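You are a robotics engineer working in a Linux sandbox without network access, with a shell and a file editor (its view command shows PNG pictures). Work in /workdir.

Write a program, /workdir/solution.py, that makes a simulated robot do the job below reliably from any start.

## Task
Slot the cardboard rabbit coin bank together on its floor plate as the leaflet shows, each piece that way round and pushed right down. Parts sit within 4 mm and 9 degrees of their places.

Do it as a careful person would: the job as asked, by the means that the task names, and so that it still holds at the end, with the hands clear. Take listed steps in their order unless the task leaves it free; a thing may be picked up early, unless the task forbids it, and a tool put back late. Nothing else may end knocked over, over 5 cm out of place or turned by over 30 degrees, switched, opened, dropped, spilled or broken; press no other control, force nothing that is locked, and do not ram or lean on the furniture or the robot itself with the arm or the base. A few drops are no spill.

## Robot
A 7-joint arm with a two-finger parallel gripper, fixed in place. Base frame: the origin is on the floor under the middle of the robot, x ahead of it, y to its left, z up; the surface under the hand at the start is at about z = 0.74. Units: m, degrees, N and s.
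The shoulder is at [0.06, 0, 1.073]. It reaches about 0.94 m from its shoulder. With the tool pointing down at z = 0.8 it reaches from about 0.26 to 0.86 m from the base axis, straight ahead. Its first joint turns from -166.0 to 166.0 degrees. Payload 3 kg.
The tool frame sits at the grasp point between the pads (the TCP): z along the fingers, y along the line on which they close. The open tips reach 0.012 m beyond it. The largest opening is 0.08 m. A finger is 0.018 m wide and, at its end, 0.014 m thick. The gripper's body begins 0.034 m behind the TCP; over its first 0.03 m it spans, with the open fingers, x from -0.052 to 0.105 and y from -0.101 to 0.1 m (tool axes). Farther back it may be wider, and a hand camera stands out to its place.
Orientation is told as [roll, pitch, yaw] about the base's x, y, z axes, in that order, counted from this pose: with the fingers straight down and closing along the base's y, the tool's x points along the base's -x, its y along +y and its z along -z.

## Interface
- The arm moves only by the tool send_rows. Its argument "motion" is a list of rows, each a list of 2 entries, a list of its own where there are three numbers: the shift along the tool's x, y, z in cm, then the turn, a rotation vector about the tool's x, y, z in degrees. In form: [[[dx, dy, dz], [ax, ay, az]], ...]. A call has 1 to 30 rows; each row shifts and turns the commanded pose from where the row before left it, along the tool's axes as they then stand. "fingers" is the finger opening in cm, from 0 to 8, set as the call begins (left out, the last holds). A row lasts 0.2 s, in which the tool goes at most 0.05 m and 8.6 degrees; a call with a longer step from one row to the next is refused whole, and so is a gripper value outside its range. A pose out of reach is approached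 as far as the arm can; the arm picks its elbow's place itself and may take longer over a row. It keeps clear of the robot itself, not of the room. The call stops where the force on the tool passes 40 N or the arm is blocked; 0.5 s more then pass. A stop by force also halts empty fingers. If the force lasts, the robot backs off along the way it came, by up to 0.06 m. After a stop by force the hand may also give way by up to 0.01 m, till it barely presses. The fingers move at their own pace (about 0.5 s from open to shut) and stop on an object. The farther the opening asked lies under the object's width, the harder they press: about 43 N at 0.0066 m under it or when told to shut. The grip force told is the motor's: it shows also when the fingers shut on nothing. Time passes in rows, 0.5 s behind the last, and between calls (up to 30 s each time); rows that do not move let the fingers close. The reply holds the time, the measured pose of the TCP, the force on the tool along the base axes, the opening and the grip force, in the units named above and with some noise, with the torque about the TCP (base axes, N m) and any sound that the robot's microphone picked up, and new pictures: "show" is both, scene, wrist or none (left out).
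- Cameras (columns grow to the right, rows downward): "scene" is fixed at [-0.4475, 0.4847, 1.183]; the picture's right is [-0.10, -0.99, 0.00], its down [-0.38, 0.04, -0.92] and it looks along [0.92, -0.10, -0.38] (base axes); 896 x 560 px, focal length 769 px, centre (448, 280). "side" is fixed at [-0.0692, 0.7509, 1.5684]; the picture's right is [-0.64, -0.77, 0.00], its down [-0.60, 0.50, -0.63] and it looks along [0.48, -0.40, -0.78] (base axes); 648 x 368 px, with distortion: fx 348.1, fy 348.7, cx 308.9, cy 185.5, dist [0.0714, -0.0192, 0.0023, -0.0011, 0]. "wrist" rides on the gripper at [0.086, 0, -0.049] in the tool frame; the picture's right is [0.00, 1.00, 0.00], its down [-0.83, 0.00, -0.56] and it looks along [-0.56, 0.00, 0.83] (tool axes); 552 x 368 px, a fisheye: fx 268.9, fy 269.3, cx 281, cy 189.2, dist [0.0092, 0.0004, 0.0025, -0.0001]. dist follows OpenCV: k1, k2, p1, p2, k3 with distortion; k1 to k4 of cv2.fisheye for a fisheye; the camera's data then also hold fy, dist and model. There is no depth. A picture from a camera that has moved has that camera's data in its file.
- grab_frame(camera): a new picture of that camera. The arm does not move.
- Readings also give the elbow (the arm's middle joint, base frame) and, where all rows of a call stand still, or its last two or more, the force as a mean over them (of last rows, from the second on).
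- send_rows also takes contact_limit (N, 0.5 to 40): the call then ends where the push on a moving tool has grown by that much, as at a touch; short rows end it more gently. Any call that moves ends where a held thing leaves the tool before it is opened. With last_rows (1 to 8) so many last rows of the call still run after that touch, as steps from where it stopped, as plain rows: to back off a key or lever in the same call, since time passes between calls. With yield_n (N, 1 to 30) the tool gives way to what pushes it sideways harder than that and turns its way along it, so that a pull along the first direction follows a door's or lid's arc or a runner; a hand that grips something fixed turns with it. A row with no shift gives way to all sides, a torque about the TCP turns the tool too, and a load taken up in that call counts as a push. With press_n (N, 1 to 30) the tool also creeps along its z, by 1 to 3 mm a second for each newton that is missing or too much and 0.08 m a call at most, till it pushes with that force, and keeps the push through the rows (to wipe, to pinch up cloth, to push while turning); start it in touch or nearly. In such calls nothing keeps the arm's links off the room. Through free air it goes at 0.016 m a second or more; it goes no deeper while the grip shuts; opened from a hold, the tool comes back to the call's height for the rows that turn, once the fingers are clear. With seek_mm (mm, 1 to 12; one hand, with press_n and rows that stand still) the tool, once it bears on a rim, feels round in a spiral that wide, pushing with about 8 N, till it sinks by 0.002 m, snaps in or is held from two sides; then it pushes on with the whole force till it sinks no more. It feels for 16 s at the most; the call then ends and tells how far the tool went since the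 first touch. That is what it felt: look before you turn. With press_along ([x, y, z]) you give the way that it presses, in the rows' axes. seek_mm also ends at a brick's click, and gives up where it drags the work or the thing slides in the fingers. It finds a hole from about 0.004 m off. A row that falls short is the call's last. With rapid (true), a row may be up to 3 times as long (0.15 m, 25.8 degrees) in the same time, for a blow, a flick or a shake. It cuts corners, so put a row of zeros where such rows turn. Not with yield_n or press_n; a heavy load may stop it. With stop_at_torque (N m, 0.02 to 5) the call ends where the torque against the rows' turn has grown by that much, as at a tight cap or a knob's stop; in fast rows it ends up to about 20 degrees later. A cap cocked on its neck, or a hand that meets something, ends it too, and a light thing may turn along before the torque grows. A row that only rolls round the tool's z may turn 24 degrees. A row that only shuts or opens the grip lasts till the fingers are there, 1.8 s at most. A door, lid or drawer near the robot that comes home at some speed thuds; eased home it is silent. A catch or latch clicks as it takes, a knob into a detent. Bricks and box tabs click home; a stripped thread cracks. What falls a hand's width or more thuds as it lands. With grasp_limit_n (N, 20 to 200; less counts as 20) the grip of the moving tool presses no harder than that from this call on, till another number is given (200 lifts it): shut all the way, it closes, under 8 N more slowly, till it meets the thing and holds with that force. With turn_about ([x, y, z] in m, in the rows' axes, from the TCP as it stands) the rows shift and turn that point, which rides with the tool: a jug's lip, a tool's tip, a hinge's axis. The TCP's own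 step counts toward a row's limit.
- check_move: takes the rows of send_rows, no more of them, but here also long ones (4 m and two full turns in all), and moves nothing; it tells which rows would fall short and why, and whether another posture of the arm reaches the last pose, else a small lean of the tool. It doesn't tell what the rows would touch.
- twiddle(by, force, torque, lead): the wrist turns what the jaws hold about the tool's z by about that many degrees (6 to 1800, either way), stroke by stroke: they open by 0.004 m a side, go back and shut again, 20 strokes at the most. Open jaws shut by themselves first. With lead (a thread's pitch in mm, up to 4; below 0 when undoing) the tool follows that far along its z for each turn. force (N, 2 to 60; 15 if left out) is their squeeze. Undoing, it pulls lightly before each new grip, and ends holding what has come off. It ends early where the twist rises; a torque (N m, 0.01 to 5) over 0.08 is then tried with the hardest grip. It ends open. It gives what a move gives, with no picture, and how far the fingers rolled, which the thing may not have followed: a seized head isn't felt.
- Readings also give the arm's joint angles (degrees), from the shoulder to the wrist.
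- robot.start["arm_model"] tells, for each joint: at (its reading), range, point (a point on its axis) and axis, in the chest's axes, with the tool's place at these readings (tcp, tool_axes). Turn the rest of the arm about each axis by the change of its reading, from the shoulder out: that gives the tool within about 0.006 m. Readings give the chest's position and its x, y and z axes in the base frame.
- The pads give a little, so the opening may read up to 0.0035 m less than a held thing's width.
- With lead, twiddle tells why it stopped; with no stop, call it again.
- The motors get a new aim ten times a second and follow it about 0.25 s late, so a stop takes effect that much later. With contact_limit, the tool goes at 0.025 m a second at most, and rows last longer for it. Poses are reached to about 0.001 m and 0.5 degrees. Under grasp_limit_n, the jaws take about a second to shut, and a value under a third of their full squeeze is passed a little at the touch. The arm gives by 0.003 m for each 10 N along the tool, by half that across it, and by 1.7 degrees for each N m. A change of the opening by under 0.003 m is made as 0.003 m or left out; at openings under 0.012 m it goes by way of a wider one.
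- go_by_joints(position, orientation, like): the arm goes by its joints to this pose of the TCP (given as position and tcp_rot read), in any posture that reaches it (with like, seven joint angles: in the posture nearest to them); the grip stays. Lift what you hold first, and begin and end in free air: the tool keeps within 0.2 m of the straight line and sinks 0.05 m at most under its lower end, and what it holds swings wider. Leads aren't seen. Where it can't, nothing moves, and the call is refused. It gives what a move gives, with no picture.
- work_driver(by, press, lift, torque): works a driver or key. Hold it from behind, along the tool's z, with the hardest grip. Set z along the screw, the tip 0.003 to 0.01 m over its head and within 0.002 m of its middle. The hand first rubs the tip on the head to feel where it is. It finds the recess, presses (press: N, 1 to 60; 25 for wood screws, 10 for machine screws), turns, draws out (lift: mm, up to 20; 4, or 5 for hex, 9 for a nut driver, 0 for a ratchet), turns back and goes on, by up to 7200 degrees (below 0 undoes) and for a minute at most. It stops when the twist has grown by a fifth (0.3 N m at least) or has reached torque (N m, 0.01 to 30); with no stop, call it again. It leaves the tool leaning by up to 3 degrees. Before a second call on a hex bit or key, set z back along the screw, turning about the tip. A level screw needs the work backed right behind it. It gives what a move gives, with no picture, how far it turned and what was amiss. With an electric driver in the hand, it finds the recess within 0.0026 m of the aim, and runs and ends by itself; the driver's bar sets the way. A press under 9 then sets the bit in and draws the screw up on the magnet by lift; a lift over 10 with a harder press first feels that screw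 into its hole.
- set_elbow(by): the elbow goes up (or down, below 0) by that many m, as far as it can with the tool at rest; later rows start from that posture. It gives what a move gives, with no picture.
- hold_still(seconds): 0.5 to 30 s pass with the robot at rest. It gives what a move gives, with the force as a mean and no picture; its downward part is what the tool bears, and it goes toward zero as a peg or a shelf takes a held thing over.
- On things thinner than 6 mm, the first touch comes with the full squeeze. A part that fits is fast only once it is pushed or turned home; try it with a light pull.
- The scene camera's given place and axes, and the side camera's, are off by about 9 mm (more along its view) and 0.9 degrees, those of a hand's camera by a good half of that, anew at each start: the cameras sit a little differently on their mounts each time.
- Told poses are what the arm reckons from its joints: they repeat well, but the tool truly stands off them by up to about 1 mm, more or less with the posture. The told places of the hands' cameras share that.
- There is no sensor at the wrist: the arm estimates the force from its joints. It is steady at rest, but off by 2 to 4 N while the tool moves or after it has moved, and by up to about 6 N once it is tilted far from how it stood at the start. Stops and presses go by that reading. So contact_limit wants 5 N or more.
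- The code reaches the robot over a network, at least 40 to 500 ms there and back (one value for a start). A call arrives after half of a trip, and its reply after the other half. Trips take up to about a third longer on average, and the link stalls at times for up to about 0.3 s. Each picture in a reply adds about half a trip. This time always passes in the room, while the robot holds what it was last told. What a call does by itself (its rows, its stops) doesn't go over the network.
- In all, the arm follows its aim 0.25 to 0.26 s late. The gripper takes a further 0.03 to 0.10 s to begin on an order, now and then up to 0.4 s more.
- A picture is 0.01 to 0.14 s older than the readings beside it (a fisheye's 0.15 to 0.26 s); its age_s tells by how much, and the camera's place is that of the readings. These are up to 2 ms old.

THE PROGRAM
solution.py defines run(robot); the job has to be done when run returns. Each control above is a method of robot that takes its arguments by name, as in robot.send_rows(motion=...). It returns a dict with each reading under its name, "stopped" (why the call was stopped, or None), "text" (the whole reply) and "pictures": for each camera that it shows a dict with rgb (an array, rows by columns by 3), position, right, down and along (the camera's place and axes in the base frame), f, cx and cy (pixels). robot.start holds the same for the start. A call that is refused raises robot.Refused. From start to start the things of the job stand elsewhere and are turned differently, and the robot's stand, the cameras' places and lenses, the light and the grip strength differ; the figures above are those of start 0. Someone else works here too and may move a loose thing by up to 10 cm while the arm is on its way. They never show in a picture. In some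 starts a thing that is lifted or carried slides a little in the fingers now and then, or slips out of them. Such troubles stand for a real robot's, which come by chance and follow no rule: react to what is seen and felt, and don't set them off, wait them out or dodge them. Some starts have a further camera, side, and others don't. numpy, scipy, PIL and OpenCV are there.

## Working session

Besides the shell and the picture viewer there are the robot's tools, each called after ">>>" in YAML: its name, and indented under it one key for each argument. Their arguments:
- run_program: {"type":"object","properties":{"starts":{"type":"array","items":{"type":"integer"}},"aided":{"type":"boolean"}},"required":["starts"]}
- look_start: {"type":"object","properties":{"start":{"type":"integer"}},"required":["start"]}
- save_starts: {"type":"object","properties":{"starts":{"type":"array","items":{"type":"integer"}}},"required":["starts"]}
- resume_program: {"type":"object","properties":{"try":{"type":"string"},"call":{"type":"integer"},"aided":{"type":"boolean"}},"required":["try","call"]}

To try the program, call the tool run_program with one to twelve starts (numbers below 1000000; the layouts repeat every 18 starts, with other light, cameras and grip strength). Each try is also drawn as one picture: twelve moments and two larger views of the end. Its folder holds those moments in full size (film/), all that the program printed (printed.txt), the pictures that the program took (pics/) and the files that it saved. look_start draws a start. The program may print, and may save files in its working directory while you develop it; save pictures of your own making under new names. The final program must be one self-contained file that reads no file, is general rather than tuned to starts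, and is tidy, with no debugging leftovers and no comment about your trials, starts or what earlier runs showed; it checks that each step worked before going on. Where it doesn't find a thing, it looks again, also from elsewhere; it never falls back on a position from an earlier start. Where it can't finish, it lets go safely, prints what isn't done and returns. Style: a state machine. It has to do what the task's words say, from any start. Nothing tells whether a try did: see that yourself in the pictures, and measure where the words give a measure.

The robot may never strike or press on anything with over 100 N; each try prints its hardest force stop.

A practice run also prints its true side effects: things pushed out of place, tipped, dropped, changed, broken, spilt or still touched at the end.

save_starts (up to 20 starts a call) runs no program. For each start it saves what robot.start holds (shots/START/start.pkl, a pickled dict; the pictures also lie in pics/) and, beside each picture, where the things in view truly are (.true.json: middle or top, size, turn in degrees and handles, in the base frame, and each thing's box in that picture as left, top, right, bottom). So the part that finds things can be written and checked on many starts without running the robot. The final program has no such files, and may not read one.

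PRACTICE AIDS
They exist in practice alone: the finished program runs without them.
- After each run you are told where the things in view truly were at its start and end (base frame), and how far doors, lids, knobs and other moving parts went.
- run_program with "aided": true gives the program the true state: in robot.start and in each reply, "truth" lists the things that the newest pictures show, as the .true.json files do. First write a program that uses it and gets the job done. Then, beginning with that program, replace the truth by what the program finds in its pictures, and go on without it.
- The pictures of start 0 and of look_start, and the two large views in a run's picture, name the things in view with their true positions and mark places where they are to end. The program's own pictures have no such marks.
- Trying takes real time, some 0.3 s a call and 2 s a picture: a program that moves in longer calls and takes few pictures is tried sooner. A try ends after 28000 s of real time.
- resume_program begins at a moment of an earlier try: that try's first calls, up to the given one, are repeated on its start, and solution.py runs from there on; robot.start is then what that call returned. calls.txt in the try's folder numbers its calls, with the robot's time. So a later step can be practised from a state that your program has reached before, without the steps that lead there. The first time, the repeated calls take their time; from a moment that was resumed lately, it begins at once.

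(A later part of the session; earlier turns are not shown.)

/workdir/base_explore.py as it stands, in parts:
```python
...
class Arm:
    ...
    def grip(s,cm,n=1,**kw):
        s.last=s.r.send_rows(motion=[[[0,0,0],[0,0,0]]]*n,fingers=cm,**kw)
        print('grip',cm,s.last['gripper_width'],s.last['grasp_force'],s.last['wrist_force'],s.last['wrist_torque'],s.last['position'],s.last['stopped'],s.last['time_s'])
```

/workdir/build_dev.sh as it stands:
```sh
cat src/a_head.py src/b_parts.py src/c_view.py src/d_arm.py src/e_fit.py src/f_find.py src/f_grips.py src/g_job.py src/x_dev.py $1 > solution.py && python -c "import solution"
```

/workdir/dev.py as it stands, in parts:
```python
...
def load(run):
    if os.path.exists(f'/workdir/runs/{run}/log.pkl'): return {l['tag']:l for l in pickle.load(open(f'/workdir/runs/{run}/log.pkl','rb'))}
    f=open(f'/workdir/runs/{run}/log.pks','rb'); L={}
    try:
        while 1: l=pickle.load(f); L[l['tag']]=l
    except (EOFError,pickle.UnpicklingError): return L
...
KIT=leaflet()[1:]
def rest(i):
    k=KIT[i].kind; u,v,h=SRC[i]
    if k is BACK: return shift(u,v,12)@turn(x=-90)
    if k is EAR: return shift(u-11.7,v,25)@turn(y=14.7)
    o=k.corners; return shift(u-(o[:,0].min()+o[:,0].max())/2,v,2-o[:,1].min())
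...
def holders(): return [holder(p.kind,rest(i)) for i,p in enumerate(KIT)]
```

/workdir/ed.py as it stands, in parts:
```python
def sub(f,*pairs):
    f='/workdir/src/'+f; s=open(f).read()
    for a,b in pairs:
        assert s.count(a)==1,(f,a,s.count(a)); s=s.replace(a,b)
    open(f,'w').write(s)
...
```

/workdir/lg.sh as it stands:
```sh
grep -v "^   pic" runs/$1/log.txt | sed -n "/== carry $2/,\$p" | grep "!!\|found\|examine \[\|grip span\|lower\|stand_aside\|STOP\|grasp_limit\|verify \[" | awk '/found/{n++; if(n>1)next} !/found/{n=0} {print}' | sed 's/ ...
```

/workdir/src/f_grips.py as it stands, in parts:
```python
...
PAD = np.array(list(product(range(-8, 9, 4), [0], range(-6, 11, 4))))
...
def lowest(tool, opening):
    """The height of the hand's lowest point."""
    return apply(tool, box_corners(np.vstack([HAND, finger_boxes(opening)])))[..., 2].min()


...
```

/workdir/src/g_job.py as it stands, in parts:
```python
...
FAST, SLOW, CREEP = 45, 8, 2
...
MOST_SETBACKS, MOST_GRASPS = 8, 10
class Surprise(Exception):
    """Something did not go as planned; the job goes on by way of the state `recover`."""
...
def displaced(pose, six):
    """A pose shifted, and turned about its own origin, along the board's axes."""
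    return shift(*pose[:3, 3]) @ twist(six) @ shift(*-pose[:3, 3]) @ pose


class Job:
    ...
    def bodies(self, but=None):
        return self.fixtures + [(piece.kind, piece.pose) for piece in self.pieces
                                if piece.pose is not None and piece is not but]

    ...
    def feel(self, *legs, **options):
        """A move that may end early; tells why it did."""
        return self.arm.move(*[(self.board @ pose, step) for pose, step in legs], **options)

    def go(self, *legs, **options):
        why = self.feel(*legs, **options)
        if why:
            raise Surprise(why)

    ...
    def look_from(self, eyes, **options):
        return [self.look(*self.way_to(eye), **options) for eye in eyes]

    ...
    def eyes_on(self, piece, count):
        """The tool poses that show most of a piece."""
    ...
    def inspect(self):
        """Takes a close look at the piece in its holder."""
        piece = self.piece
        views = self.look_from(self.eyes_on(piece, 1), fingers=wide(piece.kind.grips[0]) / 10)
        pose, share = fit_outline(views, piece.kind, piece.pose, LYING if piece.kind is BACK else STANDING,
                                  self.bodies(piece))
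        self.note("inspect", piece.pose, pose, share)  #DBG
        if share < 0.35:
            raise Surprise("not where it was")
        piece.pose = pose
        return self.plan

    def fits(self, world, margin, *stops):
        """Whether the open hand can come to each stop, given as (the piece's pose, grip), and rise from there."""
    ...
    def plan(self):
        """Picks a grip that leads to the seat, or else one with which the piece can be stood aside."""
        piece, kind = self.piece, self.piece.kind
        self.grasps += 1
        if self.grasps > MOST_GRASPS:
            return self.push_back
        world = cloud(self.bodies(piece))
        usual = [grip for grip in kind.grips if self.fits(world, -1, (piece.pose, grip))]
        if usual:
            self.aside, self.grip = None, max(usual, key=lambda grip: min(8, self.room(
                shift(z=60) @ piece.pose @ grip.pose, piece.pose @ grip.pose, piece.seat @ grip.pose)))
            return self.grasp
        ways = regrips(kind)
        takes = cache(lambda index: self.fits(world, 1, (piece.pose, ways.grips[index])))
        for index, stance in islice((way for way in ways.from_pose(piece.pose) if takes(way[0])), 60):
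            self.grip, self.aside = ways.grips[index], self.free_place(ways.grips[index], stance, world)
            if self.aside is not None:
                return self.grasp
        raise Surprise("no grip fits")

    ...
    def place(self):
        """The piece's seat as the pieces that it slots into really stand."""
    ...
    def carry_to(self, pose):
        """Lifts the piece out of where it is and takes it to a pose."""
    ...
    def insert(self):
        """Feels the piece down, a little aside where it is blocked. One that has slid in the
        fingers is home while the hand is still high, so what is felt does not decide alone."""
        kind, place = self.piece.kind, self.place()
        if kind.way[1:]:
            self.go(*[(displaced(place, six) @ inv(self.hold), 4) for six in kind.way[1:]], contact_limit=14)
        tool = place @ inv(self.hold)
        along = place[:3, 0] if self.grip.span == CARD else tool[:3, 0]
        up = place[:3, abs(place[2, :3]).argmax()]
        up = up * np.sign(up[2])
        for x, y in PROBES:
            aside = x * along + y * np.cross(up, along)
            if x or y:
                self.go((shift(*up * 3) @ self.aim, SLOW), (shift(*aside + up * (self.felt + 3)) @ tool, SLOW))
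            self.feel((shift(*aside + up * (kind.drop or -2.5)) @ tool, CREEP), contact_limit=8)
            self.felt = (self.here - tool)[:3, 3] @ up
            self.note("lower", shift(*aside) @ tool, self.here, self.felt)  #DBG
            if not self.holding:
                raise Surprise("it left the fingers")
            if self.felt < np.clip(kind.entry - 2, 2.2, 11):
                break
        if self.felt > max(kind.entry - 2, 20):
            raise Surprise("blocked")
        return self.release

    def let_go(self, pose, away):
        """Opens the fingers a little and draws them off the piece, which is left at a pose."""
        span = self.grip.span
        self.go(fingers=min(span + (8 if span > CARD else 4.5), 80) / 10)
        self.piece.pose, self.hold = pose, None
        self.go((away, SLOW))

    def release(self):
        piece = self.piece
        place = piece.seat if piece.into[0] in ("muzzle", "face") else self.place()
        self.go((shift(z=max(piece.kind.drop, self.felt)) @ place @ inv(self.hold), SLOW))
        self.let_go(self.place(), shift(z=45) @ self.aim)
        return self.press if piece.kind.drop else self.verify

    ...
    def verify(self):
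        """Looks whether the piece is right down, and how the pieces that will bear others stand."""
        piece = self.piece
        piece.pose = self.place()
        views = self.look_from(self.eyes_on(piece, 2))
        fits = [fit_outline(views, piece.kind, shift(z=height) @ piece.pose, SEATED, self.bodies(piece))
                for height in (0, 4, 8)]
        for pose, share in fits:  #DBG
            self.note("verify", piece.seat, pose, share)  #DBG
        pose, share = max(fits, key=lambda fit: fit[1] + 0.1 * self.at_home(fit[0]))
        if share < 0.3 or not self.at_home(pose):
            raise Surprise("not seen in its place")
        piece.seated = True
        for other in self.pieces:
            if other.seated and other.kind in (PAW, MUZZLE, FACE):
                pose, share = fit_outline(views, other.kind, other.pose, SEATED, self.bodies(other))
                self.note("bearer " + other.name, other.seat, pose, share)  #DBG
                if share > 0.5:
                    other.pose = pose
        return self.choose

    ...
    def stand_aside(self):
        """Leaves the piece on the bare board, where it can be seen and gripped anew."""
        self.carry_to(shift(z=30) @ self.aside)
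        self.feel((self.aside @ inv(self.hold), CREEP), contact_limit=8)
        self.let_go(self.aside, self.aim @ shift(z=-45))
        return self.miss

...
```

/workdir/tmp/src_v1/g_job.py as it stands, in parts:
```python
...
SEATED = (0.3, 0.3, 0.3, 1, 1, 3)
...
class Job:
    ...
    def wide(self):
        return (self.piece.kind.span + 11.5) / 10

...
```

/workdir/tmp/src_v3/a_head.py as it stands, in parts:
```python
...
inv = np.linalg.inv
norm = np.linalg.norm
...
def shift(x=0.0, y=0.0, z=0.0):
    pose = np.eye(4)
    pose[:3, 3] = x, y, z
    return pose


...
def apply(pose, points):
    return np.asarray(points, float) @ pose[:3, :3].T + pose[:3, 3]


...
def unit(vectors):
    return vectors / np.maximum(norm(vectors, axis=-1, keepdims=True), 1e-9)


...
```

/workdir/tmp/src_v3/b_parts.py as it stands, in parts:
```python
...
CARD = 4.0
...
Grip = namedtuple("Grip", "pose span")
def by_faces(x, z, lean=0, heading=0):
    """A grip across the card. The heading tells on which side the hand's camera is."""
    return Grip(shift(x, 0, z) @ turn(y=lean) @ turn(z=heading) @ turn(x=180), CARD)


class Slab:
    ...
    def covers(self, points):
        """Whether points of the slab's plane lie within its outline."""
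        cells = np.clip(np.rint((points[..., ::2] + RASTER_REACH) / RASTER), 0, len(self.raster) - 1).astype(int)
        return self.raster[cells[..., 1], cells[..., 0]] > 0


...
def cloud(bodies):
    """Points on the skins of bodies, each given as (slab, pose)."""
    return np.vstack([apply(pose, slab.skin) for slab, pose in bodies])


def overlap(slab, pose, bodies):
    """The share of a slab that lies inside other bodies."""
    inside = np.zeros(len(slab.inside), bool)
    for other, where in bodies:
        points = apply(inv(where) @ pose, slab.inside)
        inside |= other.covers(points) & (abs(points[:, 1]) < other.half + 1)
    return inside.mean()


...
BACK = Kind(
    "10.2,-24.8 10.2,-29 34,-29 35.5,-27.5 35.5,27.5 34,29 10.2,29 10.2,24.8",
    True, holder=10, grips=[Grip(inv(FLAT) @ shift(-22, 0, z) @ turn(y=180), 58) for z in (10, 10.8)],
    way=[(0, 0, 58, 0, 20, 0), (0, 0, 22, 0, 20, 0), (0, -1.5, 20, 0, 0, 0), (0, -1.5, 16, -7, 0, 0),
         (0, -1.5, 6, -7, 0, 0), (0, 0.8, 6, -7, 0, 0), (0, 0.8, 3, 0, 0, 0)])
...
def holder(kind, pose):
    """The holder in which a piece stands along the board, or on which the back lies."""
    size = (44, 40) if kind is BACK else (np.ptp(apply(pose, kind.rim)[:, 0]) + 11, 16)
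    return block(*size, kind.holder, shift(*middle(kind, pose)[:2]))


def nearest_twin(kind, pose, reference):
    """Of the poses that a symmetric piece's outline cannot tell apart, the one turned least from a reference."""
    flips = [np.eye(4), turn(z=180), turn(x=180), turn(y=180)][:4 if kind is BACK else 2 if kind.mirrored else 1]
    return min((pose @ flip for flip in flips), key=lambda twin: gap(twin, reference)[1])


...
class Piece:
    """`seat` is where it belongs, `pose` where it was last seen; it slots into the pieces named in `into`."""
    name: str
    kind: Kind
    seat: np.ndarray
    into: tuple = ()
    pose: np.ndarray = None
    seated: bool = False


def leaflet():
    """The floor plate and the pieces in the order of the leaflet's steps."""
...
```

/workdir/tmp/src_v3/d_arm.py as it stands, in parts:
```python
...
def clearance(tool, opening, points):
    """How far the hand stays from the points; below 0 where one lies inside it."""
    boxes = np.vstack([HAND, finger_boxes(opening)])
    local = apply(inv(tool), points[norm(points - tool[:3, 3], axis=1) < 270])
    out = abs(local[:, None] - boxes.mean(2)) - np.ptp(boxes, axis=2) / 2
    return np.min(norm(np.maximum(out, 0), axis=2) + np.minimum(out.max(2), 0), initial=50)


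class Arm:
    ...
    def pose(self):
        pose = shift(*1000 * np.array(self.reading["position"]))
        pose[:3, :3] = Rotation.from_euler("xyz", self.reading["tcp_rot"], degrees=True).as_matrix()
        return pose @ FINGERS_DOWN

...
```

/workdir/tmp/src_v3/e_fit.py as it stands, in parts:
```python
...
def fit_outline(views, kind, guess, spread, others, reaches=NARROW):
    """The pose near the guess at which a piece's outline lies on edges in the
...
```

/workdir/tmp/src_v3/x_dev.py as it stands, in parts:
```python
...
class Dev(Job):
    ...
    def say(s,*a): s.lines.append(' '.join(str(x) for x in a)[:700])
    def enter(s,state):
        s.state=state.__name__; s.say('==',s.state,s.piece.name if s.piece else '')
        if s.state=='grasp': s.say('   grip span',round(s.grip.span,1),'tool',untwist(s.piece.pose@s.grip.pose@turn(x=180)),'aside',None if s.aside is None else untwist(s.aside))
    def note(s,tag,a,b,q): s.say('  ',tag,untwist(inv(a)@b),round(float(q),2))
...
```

```bash
cd /workdir && cat t_hold.py t_hand.py t_slip.py; ls runs/023_start406; sh lg.sh 023_start406 face 30; sh lg.sh 023_start407 "far paw" 30
```

```text
from dev import *
import sys
for i in (4,13):
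  for run in sorted(os.listdir('runs')):
    if not run.startswith(('023','013','022')): continue
    L=load(run); t='%d carry0'%i
    if t not in L or L[t]['hold'] is None: continue
    l=L[t]; k=KIT[i].kind; v=mkview(l); tool=v.pose@inv(l['E'])@inv(inv(l['tool'])@v.told); P=tool@l['hold']
    sp=(2,.3,2,3,3,.3) 
    Q,sh=max((fit_outline([v],k,tool@shift(z=d)@turn(y=a)@l['hold'],FREE,[],WIDE) for a in (0,-10,10) for d in (0,4)),key=lambda f:f[1])
    lines=open(f'runs/{run}/log.txt').read().split('\n'); at=lines.index('   pic '+t); low=[x.split()[-1] for x in lines[at:at+20] if x.startswith('   lower')]
    print(run,KIT[i].name,'%.2f'%sh,untwist(inv(tool)@Q@inv(l['hold'])).round(1),'apart %.1f'%apart(k,P,Q),low)
from dev import *
import sys
ims=[]
for run,i in eval(sys.argv[1]):
    L=load(run); k=KIT[i].kind
    for tag in ('%d carry0'%i,):
        l=L[tag]; v=mkview(l); tool=v.pose@inv(l['E'])@inv(inv(l['tool'])@v.told)
        P=tool@l['hold']; im=(255*(v.raw/255.)**0.7).astype(np.uint8); im=cv2.resize(im,None,fx=1.3,fy=1.3,interpolation=cv2.INTER_CUBIC)
        for s in (-2,2):
            for q in v.project(apply(P,k.rim+(0,s,0))): cv2.circle(im,tuple(np.int32((q+.5)*1.3)),1,(255,0,0),-1)
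        cv2.putText(im,run+' '+KIT[i].name,(5,18),0,0.55,(255,255,0),1); ims.append(im)
sheet(ims,'hand.png',2)
from dev import *
import sys
for run in sys.argv[1:]:
    L=pickle.load(open(f'/workdir/runs/{run}/log.pkl','rb'))
    prev=None
    for l in L:
        i=int(l['tag'].split()[0]); st=l['tag'].split()[1]
        if i<0 or not l['truth']: continue
        def held(l):
            c=[(norm(1000*np.array(t['centre'])-l['tool'][:3,3]),t) for t in l['truth'] if 'centre' in t]
            return min(c,key=lambda a:a[0])[1] if c else None
        if st.startswith('grasp') and l['opening']<KIT[i].kind.span+2: prev=l; continue
        if prev is not None and l['hold'] is not None:
            name=held(prev)['name']
            def get(l):
                c=[t for t in l['truth'] if t['name']==name]
                if not c: return None
                t=min(c,key=lambda t:norm(1000*np.array(t['centre'])-l['tool'][:3,3])); return apply(inv(l['tool']),1000*np.array(t['centre'])),t
            a,b=get(prev),get(l)
            if b is None: continue
            if norm(b[0]-a[0])>1.9: print(run,'%-14s %-16s'%(l['tag'],name),'in tool',a[0].round(1),'slip',(b[0]-a[0]).round(1),'tilt',a[1].get('tilt'),b[1].get('tilt'))
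calls.txt
film
film.png
log.pks
log.txt
pics
printed.txt
solution.py
   call 30 {'contact_limit': 8} t 593.7 F [0.1, 0.4, 1.3] w 0.0038 43.7 STOP stopped in row 26: the force on the tool changed by as much as was asked
   lower [ -1.   -0.  -36.1  -0.1   0.2   0.3] 36.1
   call 21 {'contact_limit': 8} t 596.7 F [-0.4, 0.4, 1.3] w 0.0038 43.0 STOP stopped in row 5: the force on the tool changed by as much as was asked
   lower [  0.1   0.2 -36.1   0.2  -0.2  -0.2] 36.09
   call 21 {'contact_limit': 8} t 599.7 F [0.0, 0.5, 2.3] w 0.0038 43.0 STOP stopped in row 5: the force on the tool changed by as much as was asked
   lower [  0.2  -0.7 -35.8  -0.1   0.2   0.3] 35.8
   call 21 {'contact_limit': 8} t 602.7 F [-0.5, 0.0, 1.5] w 0.0038 43.1 STOP stopped in row 5: the force on the tool changed by as much as was asked
   lower [  0.3  -0.5 -36.1   0.2  -0.1  -0.2] 36.09
   call 21 {'contact_limit': 8} t 605.8 F [-1.1, 0.6, 1.7] w 0.0038 43.0 STOP stopped in row 5: the force on the tool changed by as much as was asked
   lower [ -0.2   0.9 -36.3  -0.4  -0.1  -0.2] 36.33
   call 21 {'contact_limit': 8} t 608.9 F [-0.5, 2.2, 1.4] w 0.0038 42.6 STOP stopped in row 5: the force on the tool changed by as much as was asked
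   lower [ -0.3   0.4 -36.2   0.2  -0.1   0.3] 36.18
   call 21 {'contact_limit': 8} t 612.0 F [-0.6, 0.9, 1.3] w 0.0038 42.8 STOP stopped in row 6: the force on the tool changed by as much as was asked
   lower [ -0.2  -1.  -35.6  -0.1   0.3  -0.1] 35.61
   verify [ 0.1 -0.7 -0.7  2.2  0.6  5.5] 0.08
   verify [ 0.1 -1.   3.6  1.2 -0.2 -2.7] 0.06
   verify [-0.1 -0.9  7.5  0.9 -0.2  1.2] 0.05
   found 1.18 share 0.80 [-56.5 143.6  30.8] n [-100.   -9.    0.]
   examine [-0.2  0.  -0.2 -0.1  0.3  0.3] 0.9
   grip span 4.0 tool [-55.3 131.   40.1  -1.7   1.5  95.1] aside [  -2.3 -156.8   35.3    0.   109.4    0. ]
   call 1 {'fingers': 0, 'grasp_limit_n': 200} t 735.2 F [-0.9, 0.7, 1.3] w 0.0035 43.6  
== stand_aside face
   found 1.81 share 0.93 [   2.7 -156.3   38.3] n [ -0. 100.  -0.]
   examine [ 0.2  0.1  0.  -0.1 -0.1 -0.1] 0.92
   grip span 4.0 tool [  -1.8 -156.1   51.    -0.2   48.     0.1] aside [  -0.1 -156.6   29.7   -0.8    3.    30. ]
   call 1 {'fingers': 0, 'grasp_limit_n': 200} t 807.7 F [-1.6, 0.4, 1.7] w 0.0038 43.4  
== stand_aside face
   call 15 {'contact_limit': 8} t 819.9 F [-1.0, 1.2, -0.6] w 0.0038 42.7 STOP stopped in row 15: the force on the tool changed by as much as was asked
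   found 1.81 share 0.90 [  -2.4 -157.9   33.7] n [ 50. -86.  -0.]
   examine [-0.   0.   0.1  0.1 -0.1  0.1] 0.93
   call 30 {'contact_limit': 8} t 397.9 F [-0.4, 1.1, 1.9] w 0.0035 35.5 STOP stopped in row 24: the force on the tool changed by as much as was asked
   lower [ -1.1  -0.5 -26.4  -0.   -0.2  -0. ] 26.38
   call 16 {'contact_limit': 8} t 400.7 F [-2.0, 2.7, 3.7] w 0.0035 35.2 STOP stopped in row 6: the force on the tool changed by as much as was asked
   lower [ -1.1  -0.1 -25.5   0.4   0.1  -0. ] 25.48
   call 16 {'contact_limit': 8} t 403.6 F [-0.6, 0.6, 1.8] w 0.0035 35.3 STOP stopped in row 6: the force on the tool changed by as much as was asked
   lower [ -1.5  -0.8 -25.3   0.1  -0.2  -0.1] 25.28
   call 16 {'contact_limit': 8} t 406.2 F [-0.5, 1.6, 3.3] w 0.0035 35.0 STOP stopped in row 5: the force on the tool changed by as much as was asked
   lower [ -1.9  -0.4 -25.8   0.1  -0.3  -0.2] 25.78
   call 16 {'contact_limit': 8} t 409.0 F [-2.5, 2.2, 3.3] w 0.0035 34.4 STOP stopped in row 6: the force on the tool changed by as much as was asked
   lower [ -0.4  -0.1 -24.6   0.3   0.3   0.2] 24.58
   call 16 {'contact_limit': 8} t 411.9 F [-2.4, 2.0, 4.0] w 0.0035 35.6 STOP stopped in row 6: the force on the tool changed by as much as was asked
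   lower [ -1.3  -0.9 -24.7  -0.1  -0.1   0.1] 24.68
   call 16 {'contact_limit': 8} t 414.8 F [-2.2, 1.2, 2.4] w 0.0035 35.3 STOP stopped in row 6: the force on the tool changed by as much as was asked
   lower [ -2.8  -0.2 -23.    0.1   0.   -0.1] 22.98
   verify [-0.   0.1  0.1 -0.   0.  -0.8] 0.03
   verify [-0.  -0.1  3.9 -0.1 -0.2  2.9] 0.04
   verify [-0.1 -0.1  7.9 -0.1 -0.3  2.9] 0.02
   found 1.25 share 0.80 [-95.4  17.3  10.1] n [-31.   0.  95.]
   examine [ 0.  -0.1  0.2 -4.1 -1.6  0.5] 0.62
   found 1.18 share 0.71 [-95.3  17.2  10.8] n [-34.  -5.  94.]
   examine [-0.3 -0.1  0.3 -6.7 -1.4  1.4] 0.62
   grip span 37.1 tool [-83.7   8.9  25.1 -21.4  -3.6 140.3] aside [   5.2 -178.4    2.8   80.9  -46.7  -46.7]
   call 1 {'fingers': 0, 'grasp_limit_n': 20} t 525.9 F [0.1, 0.2, 2.2] w 0.0 23.8  
   found 1.14 share 0.74 [-93.9  20.1  11. ] n [-33.  -5.  94.]
   examine [-0.3 -0.2  0.3 -6.9 -1.4  1.3] 0.64
   grip span 21.1 tool [-119.4   32.2   16.3  -14.3   -6.9 -176.2] aside [   5.2 -178.4    2.8   80.9  -46.7  -46.7]
   call 1 {'fingers': 0, 'grasp_limit_n': 20} t 588.5 F [1.0, 1.7, 4.8] w 0.001 0.0  
   found 1.12 share 0.72 [-91.5  14.9  11.4] n [-33.  -5.  94.]
   examine [-0.1  0.7  0.2 -4.3 -1.3  2.5] 0.55
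   found 1.13 share 0.74 [-91.6  15.   11.5] n [-34.  -4.  94.]
```

```bash
cd /workdir && for r in runs/023_start40[6-9] runs/023_start41[01] runs/023_start40[0-5] runs/013_*; do echo "$r: $(grep '^== insert\|^   lower' $r/log.txt | awk '/insert/{printf " | %s%s:", substr($3,1,4), substr($4,1,2); next} {printf " %.0f", $NF}')"; done; python - <<'E'
from dev import *
L=load('022_start4')
l=L['2 carry0']; print([t for t in l['truth'] if 'chest' in t['name'] or 'front' in t['name']][:2]); print([t['name'] for t in l['truth']])
E
```

```text
runs/023_start406:  | farfl: 0 | nearfl: -0 | ches: -1 | rump: 0 | back: 1 | tail: 9 | farfo: -0 | nearfo: -0 | farpa: -0 | nearpa: -1 | carr: 7 | muzz: -0 | face: 36 36 36 36 36 36 36 | face: -1
runs/023_start407:  | farfl: -0 | nearfl: 0 | ches: -0 | rump: 0 | back: 0 | tail: -1 | farfo: 4 | nearfo: -0 | farpa: 26 25 25 26 25 25 23
runs/023_start408:  | farfl: 18 18 17 17 19 17 18 | nearfl: -0 | ches: -0 | rump: -0 | back: 1 | tail: 18 18 18 18 3 | farfo: 0 | nearfo: 0 | farpa: -1 | nearpa: 0 | carr: 7 | muzz: -0 | face: -1 | whis: -2
runs/023_start409:  | farfl: -0 | nearfl: 0 | ches: 0 | rump: 0 | back: 4 6 5 5 5 1 | tail: -1 | farfo: 4 | nearfo: 4 | farpa: -0 | nearpa: -0 | carr: 8 | muzz: -1 | face: -1 | whis: -2 | farea: -1 | nearea: -1
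runs/023_start410:  | farfl: 0 | nearfl: 0 | ches: 0 | rump: 0 | back: 1 | tail: -1 | farfo: 1 | nearfo: 0 | farpa: -0 | nearpa: -0 | carr: 8 | muzz: 0 | face: -1 | whis: -2 | farea: -1 | nearea: -0
runs/023_start411:  | farfl: -0 | nearfl: -0 | ches: -0 | rump: -0 | back: 0 | tail: -0 | farfo: 0 | nearfo: 1 | farpa: -1 | nearpa: -0 | carr: 7 | muzz: -0 | face: -1 | whis: -2 | farea: -1 | nearea: -1
runs/023_start400:  | farfl: -1 | nearfl: 0 | ches: -0 | rump: 0 | back: 0 | tail: -1 | farfo: -0 | nearfo: -0 | farpa: -1 | nearpa: -1 | carr: 7 | muzz: 0 | face: -1 | whis: -2 | farea: -1 | nearea: -0
runs/023_start401:  | farfl: -0 | nearfl: 1 | ches: 0 | rump: 30 0 | back: 0 | tail: -1 | farfo: 0 | nearfo: -0 | farpa: -0 | nearpa: -0 | carr: 8 | muzz: -0 | face: -0 | whis: -2 | farea: -1 | nearea: -1
runs/023_start402:  | farfl: -0 | nearfl: -0 | ches: 0 | rump: -1 | back: 0 | tail: -1 | farfo: 0 | nearfo: -0 | farpa: -1 | nearpa: -0 | carr: 8 | muzz: 0 | face: -1 | whis: -2 | farea: -1 | nearea: -1
runs/023_start403:  | farfl: -1 | nearfl: -0 | ches: -0 | rump: 0 | back: 1 | tail: -1 | farfo: 0 | nearfo: -0 | farpa: -1 | nearpa: -0 | carr: 8 | muzz: -0 | face: -0 | whis: -2 | farea: -1 | nearea: -1
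runs/023_start404:  | farfl: -0 | nearfl: -0 | ches: -0 | rump: -1 | back: 1 | tail: -1 | farfo: 0 | nearfo: 1 | farpa: -1 | nearpa: -1 | carr: 6 | muzz: -0 | face: -1 | whis: -2 | farea: -1 | nearea: -1
runs/023_start405:  | farfl: -0 | nearfl: 0 | ches: -0 | rump: 0 | back: 0 | tail: -0 | farfo: 0 | nearfo: 1 | farpa: -1 | nearpa: -0 | carr: 8 | muzz: -0 | face: -1 | whis: -2 | farea: -1 | nearea: -1
runs/013_start100:  | farfl: -0 | nearfl: 0 | ches: 0 | rump: -0 | back: 1 | tail: -1 | farfo: 2 | nearfo: 1 | farpa: -1 | nearpa: -1 | carr: 7 | muzz: -1 | face: -1 | whis: -2 | farea: -0 | nearea: -1
runs/013_start101:  | farfl: -0 | nearfl: 12 12 13 13 12 12 12 | nearfl: 2 | ches: 1 | rump: 0 | back: 0 | tail: 11 | farfo: -0 | nearfo: 0 | farpa: -2 | nearpa: -0 | carr: 7 | muzz: -0 | face: -1
runs/013_start103:  | farfl: -0 | nearfl: -1 | ches: 0 | rump: 33 0 | back: 1 | tail: -1 | farfo: 1 | nearfo: 0 | farpa: -0 | nearpa: -0 | carr: 7 | muzz: -0 | face: -1 | whis: -2 | farea: -1 | nearea: -1
runs/013_start112:  | farfl: -0 | nearfl: 0 | ches: 1 | rump: 0 | back: -0 | tail: -1 | farfo: 1 | nearfo: 0 | farpa: -0 | nearpa: -1 | carr: 7 | muzz: -0 | face: -1 | whis: -2 | farea: -1 | nearea: -1
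[{'name': 'rabbit chest', 'centre': [0.461, 0.516, 0.906], 'size': [0.126, 0.004, 0.11], 'yaw': -135.0, 'tilt': 0, 'foot_top_z': [0.851, 0.961]}, {'name': 'front paw', 'centre': [0.487, 0.263, 0.768], 'size': [0.052, 0.004, 0.038], 'yaw': -45.0, 'tilt': 0, 'foot_top_z': [0.749, 0.787]}]
['rabbit flank', 'rabbit flank', 'rabbit chest', 'rabbit rump', 'hind foot', 'hind foot', 'rabbit tail', 'front paw', 'front paw', 'rabbit carrot', 'rabbit muzzle', 'rabbit face', 'whisker piece', 'rabbit ear', 'rabbit ear', 'slotted rabbit back']
```

```bash
cd /workdir && python t_hand.py "[('023_start406',12),('023_start405',12),('023_start407',8),('023_start405',8)]"
```

```text
(no output)
```

View /workdir/v/hand.png

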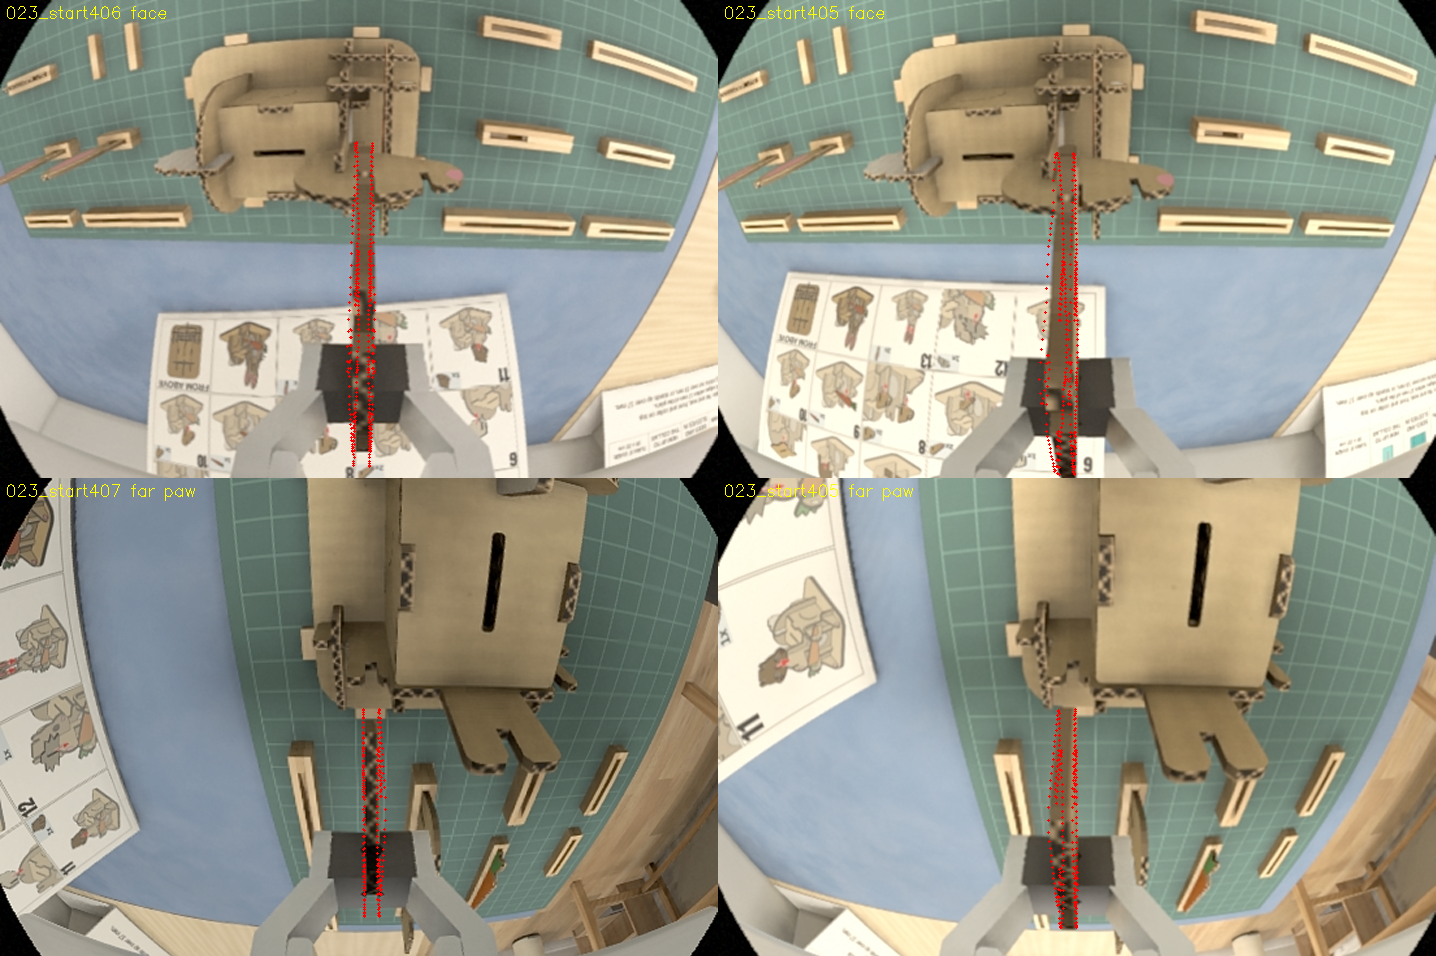

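```bash
cd /workdir && cp -r src tmp/src_v4 && cat > t_wh3.py <<'E'
from dev import *
i=13; k=WHISKERS
seat=[(p.kind,p.seat) for p in leaflet()[:i+1]]+STOPS
left=[(p.kind,rest(j)) for j,p in enumerate(KIT) if j>i]
W=cloud(seat+left+[h for j,h in enumerate(holders())])
res=[]
for lean in range(-70,71,10):
  for x in range(-38,39,2):
    for z in range(-14,24,2):
      for heading in (0,180):
        g=by_faces(x,z,lean,heading)
        cov=k.covers(apply(g.pose,PAD)).mean()
        if cov<0.25: continue
        t=KIT[i].seat@g.pose
        c1=clearance(t,8.5,W[norm(W-t[:3,3],axis=1)<200][::2])
        if c1<0: continue
        r=rest(i)@g.pose
        c2=min(clearance(r,12,W[::2]),lowest(r,12))
        if c2>0: res.append((round(cov,2),x,z,lean,heading,round(c1,1),round(c2,1)))
for r in sorted(res,reverse=True)[:25]: print(r)
print(len(res))
E
time python t_wh3.py
```

```text
(np.float64(0.28), 32, 2, 50, 180, np.float64(0.6), np.float64(0.2))
(np.float64(0.28), 30, 2, 60, 180, np.float64(1.1), np.float64(0.2))
2
real	1m37.398s
user	1m37.085s
sys	0m0.072s
```

```bash
cd /workdir && python - <<'E'
from ed import *
sub('b_parts.py',
('''    """`seat` is where it belongs, `pose` where it was last seen; it slots into the pieces named in `into`."""''',
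 '''    """`seat` is where it belongs, `pose` where it was last seen and `kept` how it stood
    in its holder. It slots into the pieces named in `into`."""'''),
('''    pose: np.ndarray = None
''','''    pose: np.ndarray = None
    kept: np.ndarray = None
'''),
('''    """The share of a slab that lies inside other bodies."""
    inside = np.zeros(len(slab.inside), bool)
    for other, where in bodies:
        points = apply(inv(where) @ pose, slab.inside)
        inside |= other.covers(points) & (abs(points[:, 1]) < other.half + 1)
''','''    """The share of a slab that lies inside other bodies. The holders have slots for upright ones."""
    inside = np.zeros(len(slab.inside), bool)
    for other, where in bodies:
        if isinstance(other, Kind) or abs(pose[2, 1]) > 0.1:
            points = apply(inv(where) @ pose, slab.inside)
            inside |= other.covers(points) & (abs(points[:, 1]) < other.half + 1)
'''))
sub('g_job.py',
('''        piece.pose = pose
        return self.plan

    def fits''','''        piece.pose = piece.kept = pose
        return self.plan

    def fits'''),
('''                break
        if self.felt > max(kind.entry - 2, 20):
            raise Surprise("blocked")
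        return self.release

    def let_go(self, pose, away):
        """Opens the fingers a little and draws them off the piece, which is left at a pose."""
        span = self.grip.span
        self.go(fingers=min(span + (8 if span > CARD else 4.5), 80) / 10)
''','''                return self.release
        if kind is BACK and self.felt < 20:
            return self.release
        raise Surprise("blocked")

    def let_go(self, pose, away, opening):
        """Opens the fingers and draws them off the piece, which is left at a pose."""
        self.go((self.aim, SLOW), fingers=opening / 10)
'''),
('''        self.let_go(self.place(), shift(z=45) @ self.aim)
''','''        self.let_go(place, shift(z=45) @ self.aim, CARD + 4.5 if self.grip.span == CARD else 80)
'''),
('''        piece.pose = self.place()
        views = self.look_from(self.eyes_on(piece, 2))
        fits = [fit_outline(views, piece.kind, shift(z=height) @ piece.pose, SEATED, self.bodies(piece))
                for height in (0, 4, 8)]
''','''        views = self.look_from(self.eyes_on(piece, 2))
        guesses = [nearest_twin(piece.kind, piece.pose, piece.seat)] + [shift(z=up) @ self.place() for up in (0, 4, 8)]
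        fits = [fit_outline(views, piece.kind, guess, SEATED, self.bodies(piece)) for guess in guesses]
'''),
('''        piece.seated = True
''','''        piece.seated, piece.pose = True, self.place()
'''),
('''        world = cloud(self.bodies(piece))
        places = (''','''        if self.aside is None and piece.kept is not None:
            self.aside = piece.kept
            return self.stand_aside
        world = cloud(self.bodies(piece))
        places = ('''),
('''        """Leaves the piece on the bare board, where it can be seen and gripped anew."""
        self.carry_to(shift(z=30) @ self.aside)
        self.feel((self.aside @ inv(self.hold), CREEP), contact_limit=8)
        self.let_go(self.aside, self.aim @ shift(z=-45))
''','''        """Leaves the piece in its holder or on the bare board, where it can be seen and gripped anew."""
        self.carry_to(shift(z=50) @ self.aside)
        self.feel((self.aside @ inv(self.hold), CREEP), contact_limit=6)
        self.note("down", self.aside @ inv(self.hold), self.here, 0)  #DBG
        self.let_go(self.aside, self.aim @ shift(z=-45), wide(self.grip))
'''))
sub('g_job.py',('self.go((self.aim, SLOW), fingers=opening / 10)','self.go(fingers=opening / 10)'))
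E
cat > src/x_slide.py <<'E'

class Slide(Dev):
    """takes chosen pieces askew once, as if they had slid in the fingers"""
    def __init__(s,robot):
        super().__init__(robot); seed=int(abs(robot.start['position'][0]*1e4)+robot.start['pictures']['wrist']['rgb'].sum())
        s.rng=np.random.default_rng(seed); s.res=[]
        s.todo=set(s.rng.choice([1,2,3,4,6,7,8,9,10,11,12,13,15,16],SLIDES,replace=False).tolist())
    def carry(s):
        i=s.pieces.index(s.piece)
        if i in s.todo:
            s.todo.discard(i); k=s.piece.kind; tool=s.piece.seat@inv(s.hold)
            c=apply(s.piece.seat,k.centre)-tool[:3,3]; ax=np.cross(unit(c),(0,0,-1)); hang=np.degrees(np.arcsin(min(norm(ax),1)))
            th=s.rng.uniform(.3,1)*hang; d=s.rng.uniform(3,16); W=cloud(s.bodies(s.piece))
            for _ in range(8):
                slid=shift(z=-d)@displaced(tool,np.r_[0,0,0,unit(ax)*th])@s.hold
                g=Grip(inv(slid)@tool,CARD)
                if k.covers(apply(g.pose,PAD)).mean()<0.3: d*=0.7
                elif not s.fits(W,0,(s.piece.pose,g)) or clearance(g.pose,12,k.skin)<0: th*=0.8
                else: break
            s.go(fingers=1.5); s.go((s.piece.pose@g.pose,5)); s.go(fingers=0)
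            s.res.append('%s slid %.0f/%.0f'%(s.piece.name,d,th)); s.say('!! slid',d,th)
        return super().carry()
    def run(s):
        state=s.locate
        while state:
            s.enter(state)
            try: state=state()
            except Surprise as e:
                s.say('!!',e); s.res.append('%s:%s'%(s.piece.name if s.piece else '',str(e)[:14])); s.setbacks+=1
                state=s.recover if s.setbacks<=MOST_SETBACKS else s.leave
            if state==s.stand_aside: s.res.append('holder' if s.aside is s.piece.kept else 'aside')
            if state==s.push_back and s.piece is not None and not s.piece.seated: s.res.append('GAVE UP'); break
        print(' | '.join(s.res)); print('undone',[p.name for p in s.pieces if not p.seated][:1])
SLIDES=8
MAKE=Slide
E
sh build_dev.sh src/x_slide.py
```

```text
(no output)
```

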